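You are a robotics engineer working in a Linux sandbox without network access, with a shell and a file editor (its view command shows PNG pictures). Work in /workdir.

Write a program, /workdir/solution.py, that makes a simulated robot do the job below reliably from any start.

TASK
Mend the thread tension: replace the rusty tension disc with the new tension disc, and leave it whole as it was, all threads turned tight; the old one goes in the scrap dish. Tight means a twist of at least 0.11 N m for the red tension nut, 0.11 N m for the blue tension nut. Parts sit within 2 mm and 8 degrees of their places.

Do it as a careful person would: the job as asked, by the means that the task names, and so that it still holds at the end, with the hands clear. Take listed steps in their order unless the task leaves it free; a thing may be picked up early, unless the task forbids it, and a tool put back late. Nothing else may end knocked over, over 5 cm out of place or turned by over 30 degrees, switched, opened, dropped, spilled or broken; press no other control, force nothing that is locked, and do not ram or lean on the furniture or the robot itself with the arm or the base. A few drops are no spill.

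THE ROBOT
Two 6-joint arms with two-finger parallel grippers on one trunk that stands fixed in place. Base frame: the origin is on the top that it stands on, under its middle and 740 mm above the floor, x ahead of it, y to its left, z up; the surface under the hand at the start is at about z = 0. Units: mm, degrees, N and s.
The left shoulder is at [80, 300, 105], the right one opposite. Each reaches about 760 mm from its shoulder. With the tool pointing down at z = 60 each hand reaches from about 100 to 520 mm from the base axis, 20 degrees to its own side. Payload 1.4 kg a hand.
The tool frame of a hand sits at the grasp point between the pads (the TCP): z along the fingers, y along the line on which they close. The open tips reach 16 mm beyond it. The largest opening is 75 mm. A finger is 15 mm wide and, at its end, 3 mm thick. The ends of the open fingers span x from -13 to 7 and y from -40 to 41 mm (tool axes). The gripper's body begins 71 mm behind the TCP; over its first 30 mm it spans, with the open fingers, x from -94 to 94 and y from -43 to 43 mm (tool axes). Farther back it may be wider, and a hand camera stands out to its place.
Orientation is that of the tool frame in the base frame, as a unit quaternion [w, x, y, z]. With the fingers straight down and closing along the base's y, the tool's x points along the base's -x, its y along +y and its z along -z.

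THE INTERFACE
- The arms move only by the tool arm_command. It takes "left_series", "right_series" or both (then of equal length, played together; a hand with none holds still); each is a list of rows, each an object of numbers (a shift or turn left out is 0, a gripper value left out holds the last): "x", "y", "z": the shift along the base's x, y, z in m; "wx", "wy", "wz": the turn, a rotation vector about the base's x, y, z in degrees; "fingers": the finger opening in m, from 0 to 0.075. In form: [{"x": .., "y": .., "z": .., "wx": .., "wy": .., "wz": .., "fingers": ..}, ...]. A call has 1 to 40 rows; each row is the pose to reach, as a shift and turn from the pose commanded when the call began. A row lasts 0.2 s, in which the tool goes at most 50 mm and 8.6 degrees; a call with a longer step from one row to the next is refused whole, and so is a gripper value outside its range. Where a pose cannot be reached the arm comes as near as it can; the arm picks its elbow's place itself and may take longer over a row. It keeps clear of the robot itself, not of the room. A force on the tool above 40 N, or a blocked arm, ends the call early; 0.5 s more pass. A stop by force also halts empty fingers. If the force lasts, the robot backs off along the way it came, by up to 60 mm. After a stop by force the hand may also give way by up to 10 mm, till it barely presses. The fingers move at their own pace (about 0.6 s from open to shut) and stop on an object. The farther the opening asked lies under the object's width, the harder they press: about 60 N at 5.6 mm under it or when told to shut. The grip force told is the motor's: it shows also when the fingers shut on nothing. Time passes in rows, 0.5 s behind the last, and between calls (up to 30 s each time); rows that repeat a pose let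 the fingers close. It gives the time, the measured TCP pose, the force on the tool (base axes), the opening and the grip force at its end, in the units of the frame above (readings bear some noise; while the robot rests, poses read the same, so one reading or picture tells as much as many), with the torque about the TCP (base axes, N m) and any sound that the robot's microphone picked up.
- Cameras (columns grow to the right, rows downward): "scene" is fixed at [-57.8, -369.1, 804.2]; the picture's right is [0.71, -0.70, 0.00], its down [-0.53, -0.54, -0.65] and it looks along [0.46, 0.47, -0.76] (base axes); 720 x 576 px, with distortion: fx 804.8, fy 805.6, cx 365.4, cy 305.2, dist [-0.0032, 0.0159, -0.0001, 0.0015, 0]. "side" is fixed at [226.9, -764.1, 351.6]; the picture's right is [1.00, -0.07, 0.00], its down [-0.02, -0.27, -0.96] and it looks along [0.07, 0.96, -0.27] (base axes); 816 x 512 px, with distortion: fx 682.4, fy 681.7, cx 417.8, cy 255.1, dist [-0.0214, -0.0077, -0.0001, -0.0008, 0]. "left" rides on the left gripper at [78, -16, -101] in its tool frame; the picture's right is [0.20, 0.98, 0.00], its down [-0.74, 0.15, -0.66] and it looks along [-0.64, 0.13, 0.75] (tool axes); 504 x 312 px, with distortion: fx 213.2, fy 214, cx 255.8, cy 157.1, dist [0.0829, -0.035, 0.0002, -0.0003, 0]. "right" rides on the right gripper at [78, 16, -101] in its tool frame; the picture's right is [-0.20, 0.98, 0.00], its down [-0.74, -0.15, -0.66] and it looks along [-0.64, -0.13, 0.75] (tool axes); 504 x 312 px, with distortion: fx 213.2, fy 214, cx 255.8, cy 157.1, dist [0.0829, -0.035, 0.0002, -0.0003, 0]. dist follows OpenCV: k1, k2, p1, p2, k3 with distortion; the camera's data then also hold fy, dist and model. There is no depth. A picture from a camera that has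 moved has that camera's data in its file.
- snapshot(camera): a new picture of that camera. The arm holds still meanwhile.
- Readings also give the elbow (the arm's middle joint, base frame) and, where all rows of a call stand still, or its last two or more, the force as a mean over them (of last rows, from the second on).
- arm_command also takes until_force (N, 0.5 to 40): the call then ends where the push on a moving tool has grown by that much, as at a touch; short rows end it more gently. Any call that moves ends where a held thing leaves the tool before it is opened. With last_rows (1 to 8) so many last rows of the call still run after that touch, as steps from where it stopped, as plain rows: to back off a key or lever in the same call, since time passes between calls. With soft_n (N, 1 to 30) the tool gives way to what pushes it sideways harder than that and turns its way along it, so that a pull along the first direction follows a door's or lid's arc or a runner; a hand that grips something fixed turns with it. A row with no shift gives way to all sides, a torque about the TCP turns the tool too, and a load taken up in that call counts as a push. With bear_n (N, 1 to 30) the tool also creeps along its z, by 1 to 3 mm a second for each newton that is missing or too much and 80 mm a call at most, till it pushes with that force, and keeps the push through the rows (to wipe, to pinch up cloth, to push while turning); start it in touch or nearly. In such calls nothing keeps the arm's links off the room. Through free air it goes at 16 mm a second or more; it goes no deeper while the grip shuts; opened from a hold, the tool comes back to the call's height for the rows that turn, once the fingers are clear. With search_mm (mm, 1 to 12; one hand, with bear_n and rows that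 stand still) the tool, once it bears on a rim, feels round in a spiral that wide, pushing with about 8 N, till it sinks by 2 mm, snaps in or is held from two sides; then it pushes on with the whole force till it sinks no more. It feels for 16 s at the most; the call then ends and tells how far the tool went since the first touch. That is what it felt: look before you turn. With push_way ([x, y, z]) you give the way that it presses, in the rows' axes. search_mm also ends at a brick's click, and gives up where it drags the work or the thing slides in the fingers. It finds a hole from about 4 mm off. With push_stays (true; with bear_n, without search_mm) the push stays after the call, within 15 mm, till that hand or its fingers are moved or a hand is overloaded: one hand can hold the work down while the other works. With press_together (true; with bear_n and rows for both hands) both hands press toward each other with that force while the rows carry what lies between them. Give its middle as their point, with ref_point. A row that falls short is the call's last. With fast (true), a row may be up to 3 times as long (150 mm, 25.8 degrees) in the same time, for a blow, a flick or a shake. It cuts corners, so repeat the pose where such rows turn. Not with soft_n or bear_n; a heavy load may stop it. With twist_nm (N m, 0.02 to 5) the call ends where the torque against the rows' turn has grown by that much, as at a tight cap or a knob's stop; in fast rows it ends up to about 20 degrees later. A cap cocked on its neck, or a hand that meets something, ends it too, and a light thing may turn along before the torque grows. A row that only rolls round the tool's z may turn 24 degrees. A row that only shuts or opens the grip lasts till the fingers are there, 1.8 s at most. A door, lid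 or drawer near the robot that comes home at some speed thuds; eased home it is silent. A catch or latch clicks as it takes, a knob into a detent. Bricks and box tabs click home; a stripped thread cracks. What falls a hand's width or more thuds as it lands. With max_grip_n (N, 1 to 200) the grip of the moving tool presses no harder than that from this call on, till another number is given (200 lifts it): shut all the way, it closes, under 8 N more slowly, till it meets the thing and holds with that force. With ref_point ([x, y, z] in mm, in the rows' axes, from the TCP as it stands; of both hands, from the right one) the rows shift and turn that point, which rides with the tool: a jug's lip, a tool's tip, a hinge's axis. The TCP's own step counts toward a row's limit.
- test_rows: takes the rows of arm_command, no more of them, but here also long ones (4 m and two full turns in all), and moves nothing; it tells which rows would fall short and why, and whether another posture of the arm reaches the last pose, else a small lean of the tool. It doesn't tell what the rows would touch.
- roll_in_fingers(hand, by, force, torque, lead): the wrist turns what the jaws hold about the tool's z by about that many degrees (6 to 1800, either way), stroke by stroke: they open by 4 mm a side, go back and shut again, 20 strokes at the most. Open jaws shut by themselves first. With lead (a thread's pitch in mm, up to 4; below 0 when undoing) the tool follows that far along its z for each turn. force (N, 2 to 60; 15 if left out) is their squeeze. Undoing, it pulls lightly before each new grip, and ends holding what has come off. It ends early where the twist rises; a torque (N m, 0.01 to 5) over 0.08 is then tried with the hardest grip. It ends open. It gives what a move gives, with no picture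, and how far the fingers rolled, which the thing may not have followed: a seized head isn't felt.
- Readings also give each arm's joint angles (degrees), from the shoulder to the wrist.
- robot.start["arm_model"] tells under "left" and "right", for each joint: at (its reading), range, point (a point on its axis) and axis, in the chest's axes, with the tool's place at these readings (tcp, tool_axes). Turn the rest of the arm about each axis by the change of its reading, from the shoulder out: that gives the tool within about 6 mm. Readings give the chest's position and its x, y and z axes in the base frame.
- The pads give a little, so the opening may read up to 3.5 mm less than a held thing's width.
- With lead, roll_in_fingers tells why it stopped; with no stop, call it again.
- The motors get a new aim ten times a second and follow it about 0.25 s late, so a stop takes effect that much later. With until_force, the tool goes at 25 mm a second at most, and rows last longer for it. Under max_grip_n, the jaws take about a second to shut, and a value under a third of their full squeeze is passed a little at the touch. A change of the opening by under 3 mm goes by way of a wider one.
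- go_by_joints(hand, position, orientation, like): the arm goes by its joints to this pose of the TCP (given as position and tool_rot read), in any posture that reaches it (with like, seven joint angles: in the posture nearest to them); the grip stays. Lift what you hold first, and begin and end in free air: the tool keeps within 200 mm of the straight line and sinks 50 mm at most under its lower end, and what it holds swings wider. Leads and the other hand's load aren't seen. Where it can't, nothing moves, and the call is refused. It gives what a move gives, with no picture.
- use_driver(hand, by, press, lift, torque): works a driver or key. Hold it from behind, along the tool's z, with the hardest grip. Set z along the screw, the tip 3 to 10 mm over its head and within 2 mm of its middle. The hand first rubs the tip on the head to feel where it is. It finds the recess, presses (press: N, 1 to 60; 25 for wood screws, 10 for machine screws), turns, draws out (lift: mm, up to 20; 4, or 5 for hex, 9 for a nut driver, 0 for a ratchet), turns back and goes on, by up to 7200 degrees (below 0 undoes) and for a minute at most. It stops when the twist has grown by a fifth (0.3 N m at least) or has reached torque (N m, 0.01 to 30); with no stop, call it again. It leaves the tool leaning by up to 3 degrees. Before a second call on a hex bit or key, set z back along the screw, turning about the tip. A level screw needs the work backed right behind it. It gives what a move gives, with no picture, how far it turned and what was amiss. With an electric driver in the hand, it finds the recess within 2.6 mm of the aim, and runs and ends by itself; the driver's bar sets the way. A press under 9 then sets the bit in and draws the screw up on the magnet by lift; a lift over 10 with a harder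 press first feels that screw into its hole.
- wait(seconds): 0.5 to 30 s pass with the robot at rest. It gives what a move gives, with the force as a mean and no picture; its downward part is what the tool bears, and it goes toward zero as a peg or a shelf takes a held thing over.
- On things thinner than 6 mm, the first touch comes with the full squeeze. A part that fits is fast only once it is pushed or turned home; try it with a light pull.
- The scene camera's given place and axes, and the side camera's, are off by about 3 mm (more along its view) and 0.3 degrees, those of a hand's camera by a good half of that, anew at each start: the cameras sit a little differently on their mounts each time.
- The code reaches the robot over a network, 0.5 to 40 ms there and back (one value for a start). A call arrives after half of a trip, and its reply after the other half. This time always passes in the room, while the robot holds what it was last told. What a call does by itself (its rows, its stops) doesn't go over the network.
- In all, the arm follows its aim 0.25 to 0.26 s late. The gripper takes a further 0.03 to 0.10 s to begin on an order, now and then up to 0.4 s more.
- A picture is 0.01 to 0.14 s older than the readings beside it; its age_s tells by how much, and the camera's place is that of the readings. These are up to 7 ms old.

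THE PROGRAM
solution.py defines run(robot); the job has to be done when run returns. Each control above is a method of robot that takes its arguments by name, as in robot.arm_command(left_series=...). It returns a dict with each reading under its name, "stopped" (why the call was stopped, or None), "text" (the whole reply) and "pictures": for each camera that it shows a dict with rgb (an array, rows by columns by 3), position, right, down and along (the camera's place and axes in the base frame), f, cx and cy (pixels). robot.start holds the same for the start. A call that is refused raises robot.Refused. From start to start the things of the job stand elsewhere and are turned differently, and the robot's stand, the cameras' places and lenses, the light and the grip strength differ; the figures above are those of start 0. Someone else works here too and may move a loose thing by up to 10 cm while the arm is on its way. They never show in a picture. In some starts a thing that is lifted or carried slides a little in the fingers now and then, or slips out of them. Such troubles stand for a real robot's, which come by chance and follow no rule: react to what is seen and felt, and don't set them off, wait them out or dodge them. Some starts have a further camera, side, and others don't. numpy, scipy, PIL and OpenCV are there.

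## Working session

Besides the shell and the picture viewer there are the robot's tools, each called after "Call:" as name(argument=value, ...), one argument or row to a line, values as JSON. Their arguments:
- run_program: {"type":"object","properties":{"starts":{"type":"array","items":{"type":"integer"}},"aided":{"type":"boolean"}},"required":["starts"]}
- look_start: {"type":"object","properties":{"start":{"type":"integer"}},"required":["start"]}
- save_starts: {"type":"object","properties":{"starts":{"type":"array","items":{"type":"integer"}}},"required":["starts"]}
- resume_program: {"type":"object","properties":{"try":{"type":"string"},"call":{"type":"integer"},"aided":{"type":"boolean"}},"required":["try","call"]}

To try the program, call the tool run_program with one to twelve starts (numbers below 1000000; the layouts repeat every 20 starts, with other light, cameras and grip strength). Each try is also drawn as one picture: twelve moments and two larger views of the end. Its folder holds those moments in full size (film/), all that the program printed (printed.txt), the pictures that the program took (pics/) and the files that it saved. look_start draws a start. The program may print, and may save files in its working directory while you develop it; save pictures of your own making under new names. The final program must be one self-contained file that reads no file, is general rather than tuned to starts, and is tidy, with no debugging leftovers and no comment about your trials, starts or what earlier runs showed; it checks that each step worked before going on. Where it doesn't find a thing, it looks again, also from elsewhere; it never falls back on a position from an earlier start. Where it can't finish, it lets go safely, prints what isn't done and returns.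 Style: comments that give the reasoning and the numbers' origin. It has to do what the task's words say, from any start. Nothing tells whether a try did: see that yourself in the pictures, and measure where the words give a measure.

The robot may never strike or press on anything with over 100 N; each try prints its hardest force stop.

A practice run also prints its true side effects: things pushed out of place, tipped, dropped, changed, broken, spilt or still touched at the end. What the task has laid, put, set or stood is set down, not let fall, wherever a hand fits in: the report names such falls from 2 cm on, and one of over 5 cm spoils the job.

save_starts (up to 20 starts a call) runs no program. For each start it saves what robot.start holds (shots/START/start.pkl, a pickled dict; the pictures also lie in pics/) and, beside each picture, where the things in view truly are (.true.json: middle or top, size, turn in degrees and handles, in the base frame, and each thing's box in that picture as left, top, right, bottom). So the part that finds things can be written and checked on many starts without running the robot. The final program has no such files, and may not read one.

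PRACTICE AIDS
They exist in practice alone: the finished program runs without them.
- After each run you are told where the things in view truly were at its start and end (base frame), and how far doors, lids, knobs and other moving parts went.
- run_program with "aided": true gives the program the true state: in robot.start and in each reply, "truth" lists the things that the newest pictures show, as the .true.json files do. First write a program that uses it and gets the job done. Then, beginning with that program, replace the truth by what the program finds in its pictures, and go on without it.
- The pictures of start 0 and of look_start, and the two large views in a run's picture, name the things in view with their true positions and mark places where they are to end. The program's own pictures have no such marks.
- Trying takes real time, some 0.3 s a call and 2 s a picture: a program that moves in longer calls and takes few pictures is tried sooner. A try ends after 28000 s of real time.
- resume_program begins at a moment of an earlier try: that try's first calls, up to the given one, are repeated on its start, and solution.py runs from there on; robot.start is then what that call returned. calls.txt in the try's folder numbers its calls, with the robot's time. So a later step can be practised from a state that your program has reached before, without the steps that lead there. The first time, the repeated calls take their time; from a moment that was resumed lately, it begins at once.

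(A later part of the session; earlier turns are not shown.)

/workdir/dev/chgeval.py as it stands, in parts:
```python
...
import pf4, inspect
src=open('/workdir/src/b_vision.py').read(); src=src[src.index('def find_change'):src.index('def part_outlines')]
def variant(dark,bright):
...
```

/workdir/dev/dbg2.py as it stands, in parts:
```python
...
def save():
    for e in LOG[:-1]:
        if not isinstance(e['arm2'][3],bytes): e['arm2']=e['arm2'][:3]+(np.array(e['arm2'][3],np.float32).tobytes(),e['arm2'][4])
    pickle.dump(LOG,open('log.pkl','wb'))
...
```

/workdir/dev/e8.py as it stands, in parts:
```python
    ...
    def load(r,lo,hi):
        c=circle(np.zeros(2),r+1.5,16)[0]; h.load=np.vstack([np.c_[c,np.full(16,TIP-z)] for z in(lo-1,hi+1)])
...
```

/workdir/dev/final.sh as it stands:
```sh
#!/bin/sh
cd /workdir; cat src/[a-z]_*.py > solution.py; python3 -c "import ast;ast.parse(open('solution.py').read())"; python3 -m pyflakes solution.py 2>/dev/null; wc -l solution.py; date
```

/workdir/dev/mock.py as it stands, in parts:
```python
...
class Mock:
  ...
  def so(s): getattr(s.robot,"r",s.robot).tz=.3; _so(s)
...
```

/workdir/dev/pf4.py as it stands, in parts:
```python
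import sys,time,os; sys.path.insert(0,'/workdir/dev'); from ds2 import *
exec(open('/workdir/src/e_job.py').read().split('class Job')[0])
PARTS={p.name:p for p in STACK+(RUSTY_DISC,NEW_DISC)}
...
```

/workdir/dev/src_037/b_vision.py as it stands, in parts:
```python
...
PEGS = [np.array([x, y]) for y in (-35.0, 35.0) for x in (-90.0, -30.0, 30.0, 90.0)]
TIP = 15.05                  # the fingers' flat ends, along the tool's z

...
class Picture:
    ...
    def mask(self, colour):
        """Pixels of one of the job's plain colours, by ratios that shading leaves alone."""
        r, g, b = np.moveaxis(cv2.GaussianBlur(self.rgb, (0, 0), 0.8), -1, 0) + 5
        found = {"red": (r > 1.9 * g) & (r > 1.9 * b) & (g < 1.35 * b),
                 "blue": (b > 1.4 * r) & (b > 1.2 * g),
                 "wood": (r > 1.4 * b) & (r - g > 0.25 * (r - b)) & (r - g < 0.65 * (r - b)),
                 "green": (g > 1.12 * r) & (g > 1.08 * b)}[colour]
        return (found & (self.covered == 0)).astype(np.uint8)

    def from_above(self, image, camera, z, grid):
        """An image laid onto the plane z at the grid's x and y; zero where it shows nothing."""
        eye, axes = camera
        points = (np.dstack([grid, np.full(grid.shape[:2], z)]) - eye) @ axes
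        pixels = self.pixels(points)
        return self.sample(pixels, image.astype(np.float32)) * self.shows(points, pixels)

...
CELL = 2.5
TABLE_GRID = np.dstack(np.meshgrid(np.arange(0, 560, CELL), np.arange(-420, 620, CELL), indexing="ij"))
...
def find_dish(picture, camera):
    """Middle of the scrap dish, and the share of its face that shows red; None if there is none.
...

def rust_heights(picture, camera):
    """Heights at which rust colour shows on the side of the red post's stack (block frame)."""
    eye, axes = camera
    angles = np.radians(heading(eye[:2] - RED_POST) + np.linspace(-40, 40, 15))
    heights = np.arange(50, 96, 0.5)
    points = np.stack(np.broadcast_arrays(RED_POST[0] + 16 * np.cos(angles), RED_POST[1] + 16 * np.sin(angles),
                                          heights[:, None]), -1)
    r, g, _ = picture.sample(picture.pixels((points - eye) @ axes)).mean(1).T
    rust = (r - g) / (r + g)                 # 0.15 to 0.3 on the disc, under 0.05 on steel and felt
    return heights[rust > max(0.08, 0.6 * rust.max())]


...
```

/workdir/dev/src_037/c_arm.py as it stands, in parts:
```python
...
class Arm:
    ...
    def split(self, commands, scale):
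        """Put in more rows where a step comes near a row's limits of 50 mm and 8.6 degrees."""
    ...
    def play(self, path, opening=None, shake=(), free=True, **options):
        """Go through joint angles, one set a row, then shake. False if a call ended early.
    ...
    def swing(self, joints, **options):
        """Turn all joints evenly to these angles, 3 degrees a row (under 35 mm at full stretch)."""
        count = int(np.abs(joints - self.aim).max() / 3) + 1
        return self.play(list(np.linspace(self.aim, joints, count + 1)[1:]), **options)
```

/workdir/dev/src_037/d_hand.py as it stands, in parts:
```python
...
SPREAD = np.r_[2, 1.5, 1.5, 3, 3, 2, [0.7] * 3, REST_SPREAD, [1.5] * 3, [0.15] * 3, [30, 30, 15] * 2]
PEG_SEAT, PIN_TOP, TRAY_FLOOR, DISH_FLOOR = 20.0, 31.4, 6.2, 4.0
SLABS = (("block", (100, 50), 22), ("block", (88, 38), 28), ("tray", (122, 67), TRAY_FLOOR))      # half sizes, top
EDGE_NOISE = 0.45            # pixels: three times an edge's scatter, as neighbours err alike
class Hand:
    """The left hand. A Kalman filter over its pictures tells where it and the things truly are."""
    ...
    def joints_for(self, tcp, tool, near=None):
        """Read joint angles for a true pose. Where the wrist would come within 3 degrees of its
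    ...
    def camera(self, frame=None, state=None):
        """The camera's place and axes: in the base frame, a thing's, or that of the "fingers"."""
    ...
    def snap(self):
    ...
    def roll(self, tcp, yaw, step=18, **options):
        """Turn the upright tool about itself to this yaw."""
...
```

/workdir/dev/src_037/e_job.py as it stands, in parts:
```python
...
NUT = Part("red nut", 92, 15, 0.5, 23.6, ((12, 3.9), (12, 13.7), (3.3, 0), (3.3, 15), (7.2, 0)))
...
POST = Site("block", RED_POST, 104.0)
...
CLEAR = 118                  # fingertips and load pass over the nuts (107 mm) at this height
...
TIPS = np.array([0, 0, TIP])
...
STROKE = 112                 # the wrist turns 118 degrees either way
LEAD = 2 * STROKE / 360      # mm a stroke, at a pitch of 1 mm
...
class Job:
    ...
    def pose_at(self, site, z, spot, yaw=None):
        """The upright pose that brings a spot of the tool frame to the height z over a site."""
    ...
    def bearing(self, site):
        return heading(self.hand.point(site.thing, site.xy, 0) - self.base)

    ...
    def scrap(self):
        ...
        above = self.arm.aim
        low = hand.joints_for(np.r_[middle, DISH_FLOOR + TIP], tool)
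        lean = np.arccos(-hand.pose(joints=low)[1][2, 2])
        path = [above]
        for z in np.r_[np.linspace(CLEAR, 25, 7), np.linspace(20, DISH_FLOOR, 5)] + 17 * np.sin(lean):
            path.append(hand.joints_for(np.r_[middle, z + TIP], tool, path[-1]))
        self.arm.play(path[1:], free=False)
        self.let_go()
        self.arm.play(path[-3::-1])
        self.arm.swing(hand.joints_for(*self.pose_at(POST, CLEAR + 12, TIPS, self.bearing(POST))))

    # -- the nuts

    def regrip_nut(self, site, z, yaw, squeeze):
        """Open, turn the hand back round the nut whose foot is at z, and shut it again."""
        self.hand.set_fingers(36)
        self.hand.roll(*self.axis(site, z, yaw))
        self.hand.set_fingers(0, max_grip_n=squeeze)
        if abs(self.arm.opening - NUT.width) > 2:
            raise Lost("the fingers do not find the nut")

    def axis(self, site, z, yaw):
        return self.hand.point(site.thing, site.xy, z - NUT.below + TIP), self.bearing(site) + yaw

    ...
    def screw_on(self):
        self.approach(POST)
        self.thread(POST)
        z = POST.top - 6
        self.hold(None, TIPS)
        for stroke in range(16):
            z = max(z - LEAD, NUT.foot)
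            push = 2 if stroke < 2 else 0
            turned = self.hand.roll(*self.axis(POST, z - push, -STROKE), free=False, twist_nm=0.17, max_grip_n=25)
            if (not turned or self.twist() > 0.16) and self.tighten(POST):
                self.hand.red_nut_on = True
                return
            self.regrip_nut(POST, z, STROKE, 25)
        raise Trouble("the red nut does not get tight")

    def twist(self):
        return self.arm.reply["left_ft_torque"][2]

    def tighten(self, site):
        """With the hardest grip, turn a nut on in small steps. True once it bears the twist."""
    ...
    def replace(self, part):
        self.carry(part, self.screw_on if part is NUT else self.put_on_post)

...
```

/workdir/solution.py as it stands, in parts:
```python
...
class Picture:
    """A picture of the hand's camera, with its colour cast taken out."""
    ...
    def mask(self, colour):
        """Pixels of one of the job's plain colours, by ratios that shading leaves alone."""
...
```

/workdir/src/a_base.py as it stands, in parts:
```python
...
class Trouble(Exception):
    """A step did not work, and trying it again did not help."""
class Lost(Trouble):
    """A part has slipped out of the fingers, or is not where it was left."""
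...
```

View /workdir/dev/dish_037.png

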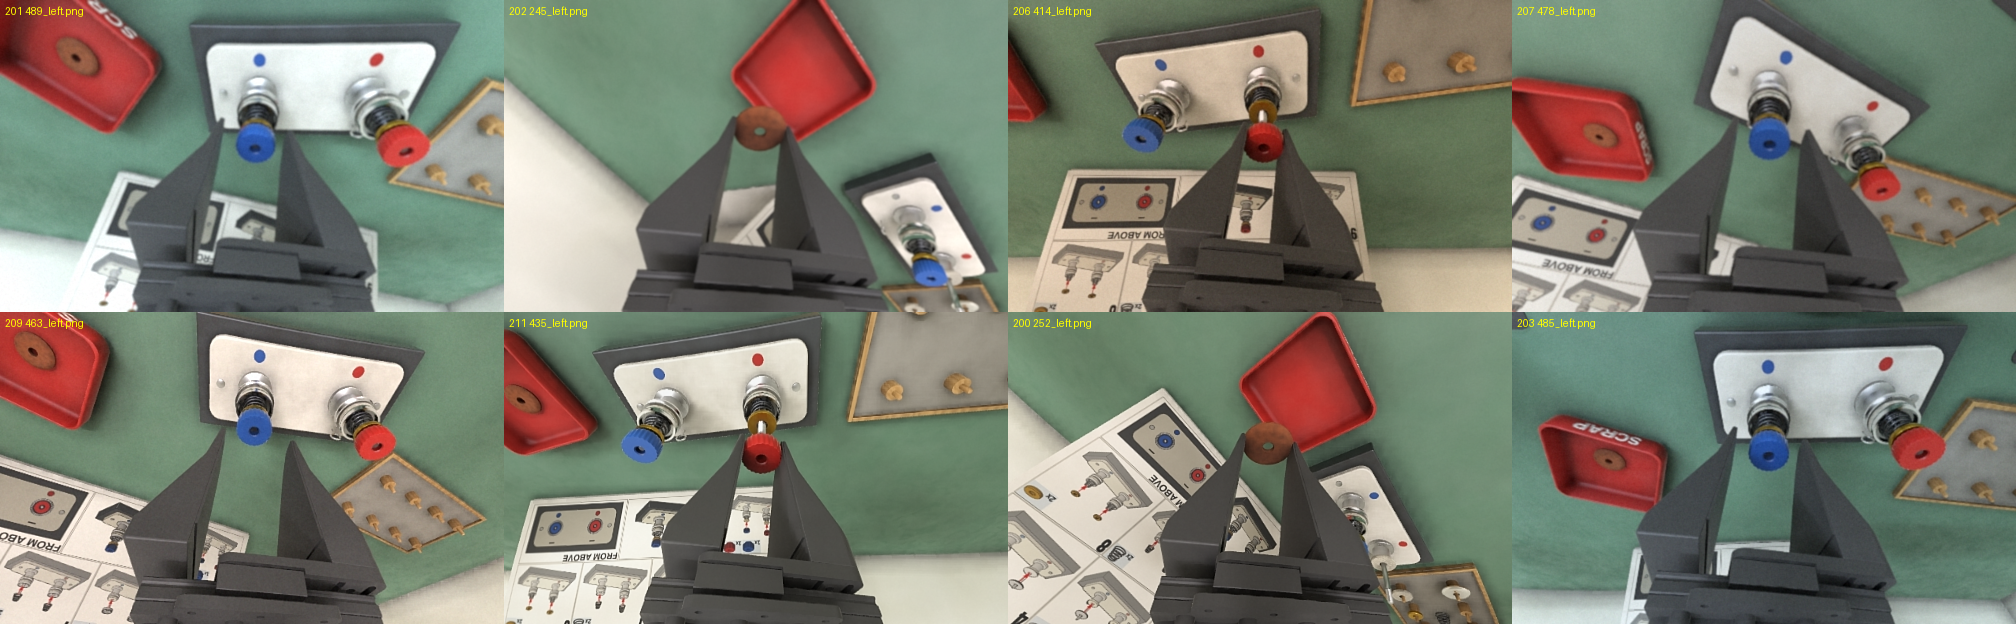

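```bash
cd /workdir && python3 - <<'E'
from PIL import Image
import glob,numpy as np
W=Image.new('RGB',(1280,400+312))
for i,s in enumerate((202,206)):
    im=Image.open(f'runs/037_start{s}/film.png').convert('RGB').crop((0,600,640,1000))
    W.paste(im,(640*i,0))
    f=sorted(glob.glob(f'runs/037_start{s}/pics/*_left.png'))
    W.paste(Image.open(f[-3]).convert('RGB'),(640*i,400))
W.save('dev/two.png')
E
for d in runs/02[0-8]*; do grep -l "check_blue_nut" $d/printed.txt; done 2>/dev/null | tail -4
```

```text
(no output)
```

View /workdir/dev/two.png

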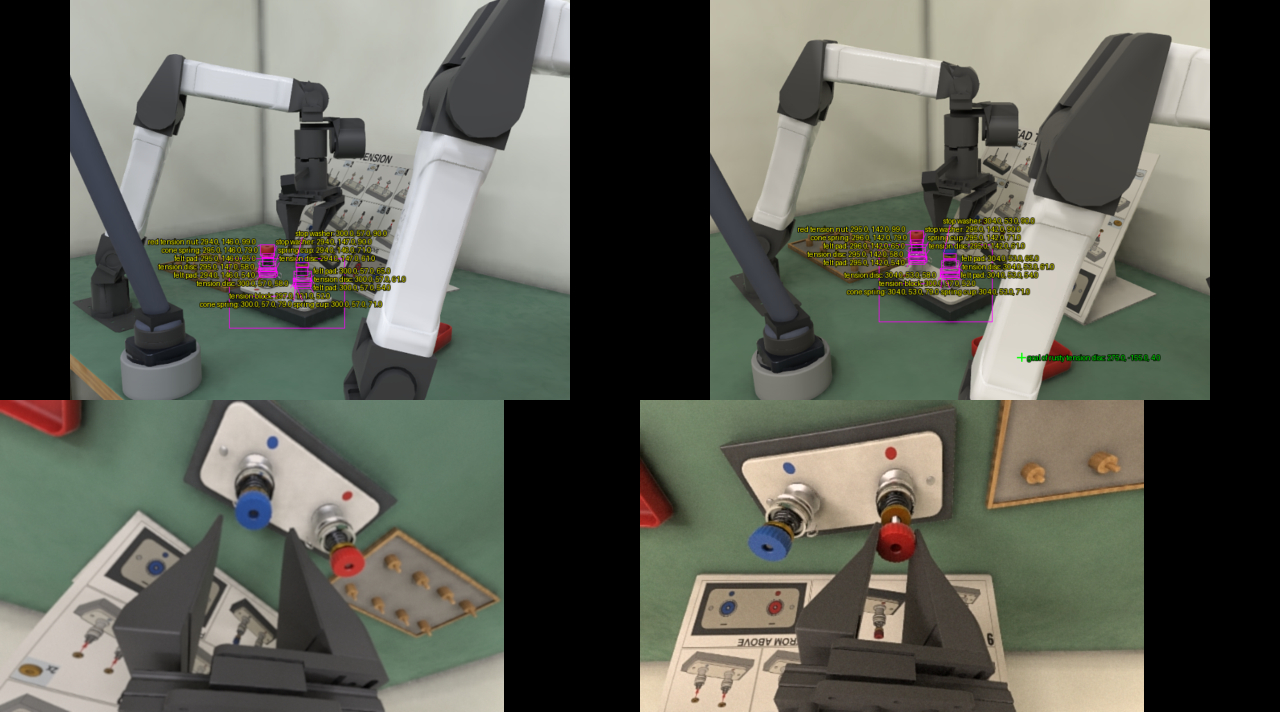

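```bash
cd /workdir && cat > dev/rustcol.py <<'E'
import sys,glob,json,numpy as np,cv2
from PIL import Image
sys.path.insert(0,'.')
import solution as S
tiles=[]
for d in sorted(glob.glob('runs/029_start*')+glob.glob('runs/037_start*')):
    fs=sorted(glob.glob(d+'/pics/*_left.png')); best=None
    for f in fs[int(len(fs)*0.75):]:
        p=S.Picture(dict(rgb=np.asarray(Image.open(f).convert('RGB'))))
        m=p.mask('red'); m[:,190:]=0
        n,l,st,c=cv2.connectedComponentsWithStats(m)
        if n<2: continue
        k=1+st[1:,4].argmax()
        if best is None or st[k,4]>best[0]: best=(st[k,4],p,l==k)
    if best is None or best[0]<5000: continue
    _,p,m=best
    hull=cv2.convexHull(np.argwhere(m)[:,::-1].astype(np.int32)); H=np.zeros(m.shape,np.uint8); cv2.fillConvexPoly(H,hull,1); H=cv2.erode(H,None,iterations=4)>0
    r,g,b=np.moveaxis(cv2.GaussianBlur(p.rgb,(0,0),0.8),-1,0)+5
    q=cv2.GaussianBlur((g-b)/(r+g+b)*H,(0,0),4); y,x=np.unravel_index(q.argmax(),q.shape)
    Y,X=np.indices(q.shape); D=np.hypot(Y-y,X-x); disc=(D<11)&(D>6); fl=H&(D>28)&m
    print(d[5:],'disc r/g %.2f g/b %.2f-%.2f'%(np.median((r/g)[disc]),*np.percentile((g/b)[disc],[10,90])),' floor r/g %.2f g/b %.2f-%.2f'%(np.median((r/g)[fl]),*np.percentile((g/b)[fl],[1,99])))
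E
python3 dev/rustcol.py; grep -ln "roll tips" runs/*/printed.txt | tail -3
```

```text
029_start100 disc r/g 1.69 g/b 1.29-1.40  floor r/g 2.84 g/b 0.96-1.19
029_start101 disc r/g 1.68 g/b 1.35-1.42  floor r/g 2.85 g/b 0.98-1.19
029_start103 disc r/g 1.71 g/b 1.24-1.42  floor r/g 3.10 g/b 0.98-1.24
029_start104 disc r/g 1.68 g/b 1.34-1.42  floor r/g 2.97 g/b 0.97-1.15
029_start105 disc r/g 1.71 g/b 1.36-1.42  floor r/g 3.02 g/b 0.96-1.18
029_start107 disc r/g 1.70 g/b 1.26-1.39  floor r/g 3.08 g/b 0.97-1.13
029_start108 disc r/g 1.67 g/b 1.30-1.42  floor r/g 3.05 g/b 0.98-1.19
029_start111 disc r/g 1.70 g/b 1.29-1.41  floor r/g 2.96 g/b 0.97-1.19
037_start200 disc r/g 1.68 g/b 1.29-1.41  floor r/g 2.84 g/b 0.96-1.17
037_start201 disc r/g 1.68 g/b 1.34-1.42  floor r/g 2.82 g/b 0.98-1.17
037_start203 disc r/g 1.71 g/b 1.24-1.41  floor r/g 3.06 g/b 0.98-1.16
037_start204 disc r/g 1.70 g/b 1.34-1.43  floor r/g 3.04 g/b 0.96-1.17
037_start205 disc r/g 1.67 g/b 1.38-1.43  floor r/g 2.88 g/b 0.97-1.19
037_start207 disc r/g 1.68 g/b 1.28-1.41  floor r/g 3.15 g/b 0.98-1.15
037_start208 disc r/g 1.68 g/b 1.26-1.39  floor r/g 3.06 g/b 0.96-1.15
037_start209 disc r/g 1.68 g/b 1.32-1.42  floor r/g 2.90 g/b 0.96-1.18
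037_start211 disc r/g 1.68 g/b 1.28-1.40  floor r/g 2.94 g/b 0.97-1.17
runs/016_start13/printed.txt
runs/016_start4/printed.txt
runs/016_start7/printed.txt
```

```bash
cd /workdir && for d in runs/016_start13 runs/016_start4 runs/016_start7; do echo $d; awk '/== screw_on/{f=1} f&&/roll tips|==/{print}' $d/printed.txt | sed -E 's/.*roll tips z ([0-9.]+).* tz ([-0-9.]+) q6 ([-0-9]+).*/\1:\2@\3/' | tr '\n' ' ' | cut -c1-1300; echo; done; python3 - <<'E'
import glob,re
# calls between the last picture of the red nut and the first of the blue one
for d in sorted(glob.glob('runs/029_start*')+glob.glob('runs/037_start*')):
    L=[l.split() for l in open(d+'/calls.txt')]
    idx=[i for i,l in enumerate(L) if l[3]=='snapshot']
    gaps=[b-a for a,b in zip(idx,idx[1:]) if b-a>25]
    print(d[5:],gaps,len(L)-idx[-1],end=' | ')
E
```

```text
runs/016_start13

runs/016_start4

runs/016_start7

029_start100 [45, 57] 22 | 029_start101 [47, 51] 21 | 029_start102 [47, 57] 22 | 029_start103 [47, 55] 22 | 029_start104 [45, 54] 20 | 029_start105 [47, 58] 20 | 029_start106 [45, 59] 18 | 029_start107 [45, 55] 21 | 029_start108 [45, 58] 18 | 029_start109 [45] 4 | 029_start110 [45, 55] 20 | 029_start111 [45, 58] 21 | 037_start200 [45, 56] 18 | 037_start201 [45, 51] 21 | 037_start202 [45, 58] 19 | 037_start203 [45, 51] 24 | 037_start204 [45, 57] 20 | 037_start205 [45, 58] 20 | 037_start206 [45, 58] 20 | 037_start207 [45, 57] 22 | 037_start208 [45, 56] 23 | 037_start209 [45, 60] 21 | 037_start210 [45, 61] 21 | 037_start211 [45, 60] 21 | 
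```

```bash
cd /workdir && for f in $(grep -l "roll tips" runs/*/printed.txt); do n=$(grep -c "roll tips" $f); echo -n "$f:$n "; done; echo; f=runs/016_start4/printed.txt; grep "roll tips\|==" $f | sed -E 's/.*roll tips z ([0-9.]+).* tz ([-0-9.]+) q6 ([-0-9]+).*/\1:\2@\3/' | tr '\n' ' ' | cut -c1-1500; ls -la runs/036_start26 | head; head -c 500 runs/036_start26/printed.txt
```

```text
runs/016_start1/printed.txt:11 runs/016_start13/printed.txt:11 runs/016_start4/printed.txt:11 runs/016_start7/printed.txt:11 
[3 3s] == survey real 2 in calls 2 [9 12s] == unscrew real 9 in calls 6 91.8:-0.03@97 91.6:-0.05@97 92.5:-0.08@97 93.2:-0.02@97 93.8:-0.07@97 94.3:-0.06@97 95.2:-0.11@97 95.9:-0.04@97 96.6:-0.06@97 102.4:-0.06@96 106.7:0.04@97 [68 121s] == take washer [86 148s] == take spring 
total 104608
drwxr-xr-x   4 agent agent      4096 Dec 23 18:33 .
drwxr-xr-x 140 agent agent      4096 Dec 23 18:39 ..
-rw-r--r--   1 agent agent     17789 Jan  1  1970 calls.txt
drwxr-xr-x   2 agent agent      4096 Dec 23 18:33 film
-rw-r--r--   1 agent agent   1154899 Jan  1  1970 film.png
-rw-r--r--   1 agent agent     30200 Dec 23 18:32 full.txt
-rw-r--r--   1 agent agent 105776153 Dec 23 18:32 log.pkl
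drwxr-xr-x   2 agent agent     20480 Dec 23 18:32 pics
-rw-r--r--   1 agent agent       798 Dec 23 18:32 printed.txt
With the washer: a part has slipped out of the fingers.
[161 282s] !!  washer ok ['z122', '0(true 14)', 'w20', '0', 'w21']
With the felt pad: a part has slipped out of the fingers.
[251 415s] !!  felt pad ok ['z34', '0', 'w27']
With the upper disc: a part has slipped out of the fingers.
[313 513s] !!  upper disc ok ['z34', '0', 'w31']
With the new disc: a part has slipped out of the fingers.
With the upper disc: a part has slipped out of the fingers.
With the felt pad: a part has slipped out of 
```

```bash
cd /workdir && for f in $(grep -l "check_blue_nut" runs/*/full.txt | tail -40 | awk 'NR%6==0'); do echo $f; awk '/== screw_on/{s=""} /roll tips|== check_blue/{s=s"\n"$0} END{print s}' $f | sed -E 's/.*roll tips z ([0-9.]+).* tz ([-0-9.]+) q6 ([-0-9]+).*/\2/; s/.*check_blue.*/| BLUE/' | tr '\n' ' ' | cut -c1-700; echo; done
```

```text
runs/019_start4/full.txt
 -0.33 0.06 0.11 0.06 0.06 0.05 0.04 0.03 0.03 0.07 -0.12 0.26 0.19 0.22 0.3 0.38 | BLUE 0.1 0.18 0.16 0.09 0.23 0.2 0.2 0.19 0.28 0.33 

runs/024_start14/full.txt
 0.06 0.04 0.06 0.05 0.06 0.08 0.07 0.01 0.04 -0.11 0.41 0.65 | BLUE 0.11 0.11 0.11 0.12 0.2 0.29 0.25 0.23 0.24 0.33 0.29 

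runs/024_start21/full.txt
 0.02 0.04 0.0 0.02 -0.02 0.05 0.03 0.05 0.03 0.0 0.34 0.2 0.25 0.22 0.3 0.36 | BLUE 0.11 0.09 0.19 0.15 0.24 0.16 0.23 0.29 0.27 

runs/026_start38/full.txt
 0.06 0.04 0.06 0.04 0.05 0.05 0.05 0.06 0.0 0.15 -0.24 0.14 0.35 0.2 0.26 0.22 0.28 0.3 | BLUE 0.11 0.19 0.08 0.18 0.12 0.25 0.2 0.28 0.21 0.28 0.3 

runs/026_start45/full.txt
 0.08 0.05 0.06 0.07 0.07 0.05 0.06 0.08 0.06 0.15 -0.19 0.23 0.17 0.29 0.35 | BLUE 0.12 0.13 0.19 0.14 0.12 0.21 0.23 0.29 0.26 0.29 0.25 0.36 0.25 0.39 0.43 

runs/035_start25/full.txt
 0.05 0.08 0.03 0.04 0.08 0.04 0.05 0.05 0.05 0.12 -0.1 0.29 0.23 0.36 0.25 0.31 0.35 | BLUE 0.11 0.2 0.07 0.2 0.14 0.22 0.26 0.19 0.19 0.21 0.34 0.31 
```

```bash
cd /workdir && python3 - <<'E'
def sub(p,a,b):
    s=open(p).read(); assert s.count(a)==1,(p,a); open(p,'w').write(s.replace(a,b))
sub('src/b_vision.py','''                 "blue": (b > 1.4 * r)''','''                 "rust": (r > 1.4 * g) & (r < 2.1 * g) & (g > 1.2 * b),
                 "blue": (b > 1.4 * r)''')
sub('src/b_vision.py','''def rust_heights(picture, camera):''','''def lies_in_dish(picture, camera, middle):
    """Whether a third of the rusty disc's face (760 mm^2) shows inside the dish's walls."""
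    rust = picture.from_above(picture.mask("rust"), camera, DISH_FLOOR, TABLE_GRID)
    return rust[np.linalg.norm(TABLE_GRID - middle, axis=-1) < 45].sum() * CELL ** 2 > 250


def rust_heights(picture, camera):''')
sub('src/d_hand.py','PEG_SEAT, PIN_TOP, TRAY_FLOOR, DISH_FLOOR = 20.0, 31.4, 6.2, 4.0\n','')
sub('src/b_vision.py','TIP = 15.05 ','PEG_SEAT, PIN_TOP, TRAY_FLOOR, DISH_FLOOR = 20.0, 31.4, 6.2, 4.0\nTIP = 15.05 ')
sub('src/e_job.py','''        self.arm.play(path[-3::-1])
        self.arm.swing(hand.joints_for(*self.pose_at(POST, CLEAR + 12, TIPS, self.bearing(POST))))
''','''        self.arm.play(path[-3::-1])
        there = lies_in_dish(hand.snap(), hand.camera(), middle)
        self.arm.swing(hand.joints_for(*self.pose_at(POST, CLEAR + 12, TIPS, self.bearing(POST))))
        if not there:
            self.last_place = np.r_[middle, 10]
            raise Lost("it does not show in the dish")
''')
sub('src/e_job.py','''            z = max(z - LEAD, NUT.foot)
            push = 2 if stroke < 2 else 0
            turned = self.hand.roll(*self.axis(POST, z - push, -STROKE), free=False, twist_nm=0.17, max_grip_n=25)
            if (not turned or self.twist() > 0.16) and self.tighten(POST):
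                self.hand.red_nut_on = True
                return
            self.regrip_nut(POST, z, STROKE, 25)
        raise Trouble("the red nut does not get tight")
''','''            lower = max(z - LEAD, NUT.foot)
            push = 2 if stroke < 2 else 0
            turned = self.hand.roll(*self.axis(POST, lower - push, -STROKE), free=False, twist_nm=0.17, max_grip_n=25)
            if turned and self.twist() <= 0.16:
                z = lower
            elif self.tighten(POST) and z < NUT.foot + 2.5:      # any higher it would only be jammed
                self.hand.red_nut_on = True
                return
            self.regrip_nut(POST, z, STROKE, 25)
        raise Trouble("the red nut does not get tight in its place")
''')
E
grep -n "dish\|rust_heights\|twist" dev/smoke.py dev/mock.py | head -20
```

```text
dev/mock.py:44:  find_held=lambda *a:0; bare_pegs=lambda *a:{3:0}; rust_heights=lambda *a:np.array([55.])
dev/mock.py:46:    r=setup(n); find_dish=lambda p,c:(np.array(DISH.get(n,(290,-150)),float),.8); t=time.time()
```

```bash
cd /workdir && cat dev/smoke.py | head -30; sed -i 's/find_held=lambda \*a:0; bare_pegs/lies_in_dish=lambda *a:True; find_held=lambda *a:0; bare_pegs/' dev/mock.py; sed -n 1,50p dev/mock.py | cut -c1-200 | grep -n "torque"; dev/final.sh; timeout 500 python3 dev/smoke.py 3 | tail -5
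```

```text
# runs the built solution.py against the kinematic mock, with a real fit on one logged picture
import sys,os,pickle
src=open('/workdir/dev/mock.py').read()
src=src.replace("""exec(''.join(open(f).read() for f in sorted(glob.glob('/workdir/src/[a-z]_*.py'))))""","""import os; os.chdir('/tmp'); exec(open('/workdir/solution.py').read()); _rec,_trk=Hand.recognise,Hand.track""")
src=src.replace("_take=","_take0=").replace("_take(s","_take0(s").replace("_t=Job","_t0=Job").replace("_t(s,","_t0(s,")
src=src.replace("    Hand.recognise=rec; Hand.track=lambda *a:True","""    def trk(h,p,thing):
        if r.pics<4: s,c=h.state,h.covariance; _trk(h,p,thing); h.state,h.covariance=s,c
        return True
    Hand.recognise=rec; Hand.track=trk""")
exec(src)
11:        return {'left_tool_rot':[w,x,y,z],'left_position':p,'left_joint angles':j,'left_opening':s.open,'left_finger_force':0,'left_wrist_force':[0,0,0],'left_ft_torque':[0,0,s.tz],'stopped':None,'tex
1556 solution.py
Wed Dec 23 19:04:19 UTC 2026
Stopped: the red nut does not get tight in its place.
Not done: put on the red nut; tighten the blue nut.
3 sim 706 calls 379 pics 73 cpu 11
```

```bash
cd /workdir && grep -n "tz" dev/mock.py | cut -c1-400
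```

```text
8:        s.start=util.load(n); s.n=n; s.a=Arm(s,'left'); s.q=s.a.joints.copy(); s.cmd=s.a.forward(s.q)[:2]; s.t=0; s.open=75; s.calls=0; s.pics=0; s.width=23.4; s.tz=0; s.low=[]
11:        return {'left_tool_rot':[w,x,y,z],'left_position':p,'left_joint angles':j,'left_opening':s.open,'left_finger_force':0,'left_wrist_force':[0,0,0],'left_ft_torque':[0,0,s.tz],'stopped':None,'text':'','clock':s.t}
39:  def tighten(s,site): getattr(s.robot,"r",s.robot).tz=.3; return _t(s,site)
42:  def so(s): getattr(s.robot,"r",s.robot).tz=.3; _so(s)
```

```bash
cd /workdir && python3 - <<'E'
p='dev/mock.py'; s=open(p).read()
s=s.replace('''def so(s): getattr(s.robot,"r",s.robot).tz=.3; _so(s)''','''def so(s):
    r=getattr(s.robot,"r",s.robot); r.tz=0; n=[0]; rg=s.regrip_nut
    def regrip(*a):
        n[0]+=1
        if n[0]>=10: r.tz=.3
        return rg(*a)
    s.regrip_nut=regrip; _so(s)''')
open(p,'w').write(s)
E
timeout 500 python3 dev/smoke.py 3 | tail -5
python3 - <<'E'
# the dish check on real pictures: the last one before the disc is set down (must be False)
import sys,glob,json,numpy as np
from PIL import Image
sys.path.insert(0,'/workdir'); import solution as S, pickle
for d in ('036_start26','036_start10'):
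    L=pickle.load(open(f'/workdir/runs/{d}/log.pkl','rb'))
    import importlib; sys.path.insert(0,'/workdir/dev'); import util
    class R: start=util.load(int(d.split('start')[1])%20)
    h=S.Hand(R)
    for e in L:
        h.state=e['state']; h.arm.joints=e['joints']; p=S.Picture(e['data']); c=h.camera()
        if e['part']=='rusty disc' or e is L[-1] or e is L[-3]:
            f=S.find_dish(p,c)
            if f:
                rust=p.from_above(p.mask('rust'),c,4,S.TABLE_GRID)
                print(d,e['n'],e['part'],f[0],round(f[1],2),rust[np.linalg.norm(S.TABLE_GRID-f[0],axis=-1)<45].sum()*S.CELL**2)
E
```

```text
Done.
3 sim 520 calls 247 pics 75 cpu 6
036_start26 328 rusty disc [ 267.5 -157.5] 0.8 0.0
036_start26 331 rusty disc [ 265.  -152.5] 0.72 0.0
036_start10 444 rusty disc [332.5  65. ] 0.81 0.0
036_start10 447 rusty disc [332.5  67.5] 0.72 0.0
036_start10 839 None [327.5  72.5] 0.49 760.3699
036_start10 859 None [327.5  72.5] 0.38 682.5928
```

```bash
cd /workdir && cp solution.py dev/solution_038.py; rm -rf dev/src_038; cp -r src dev/src_038
```

```text
(no output)
```

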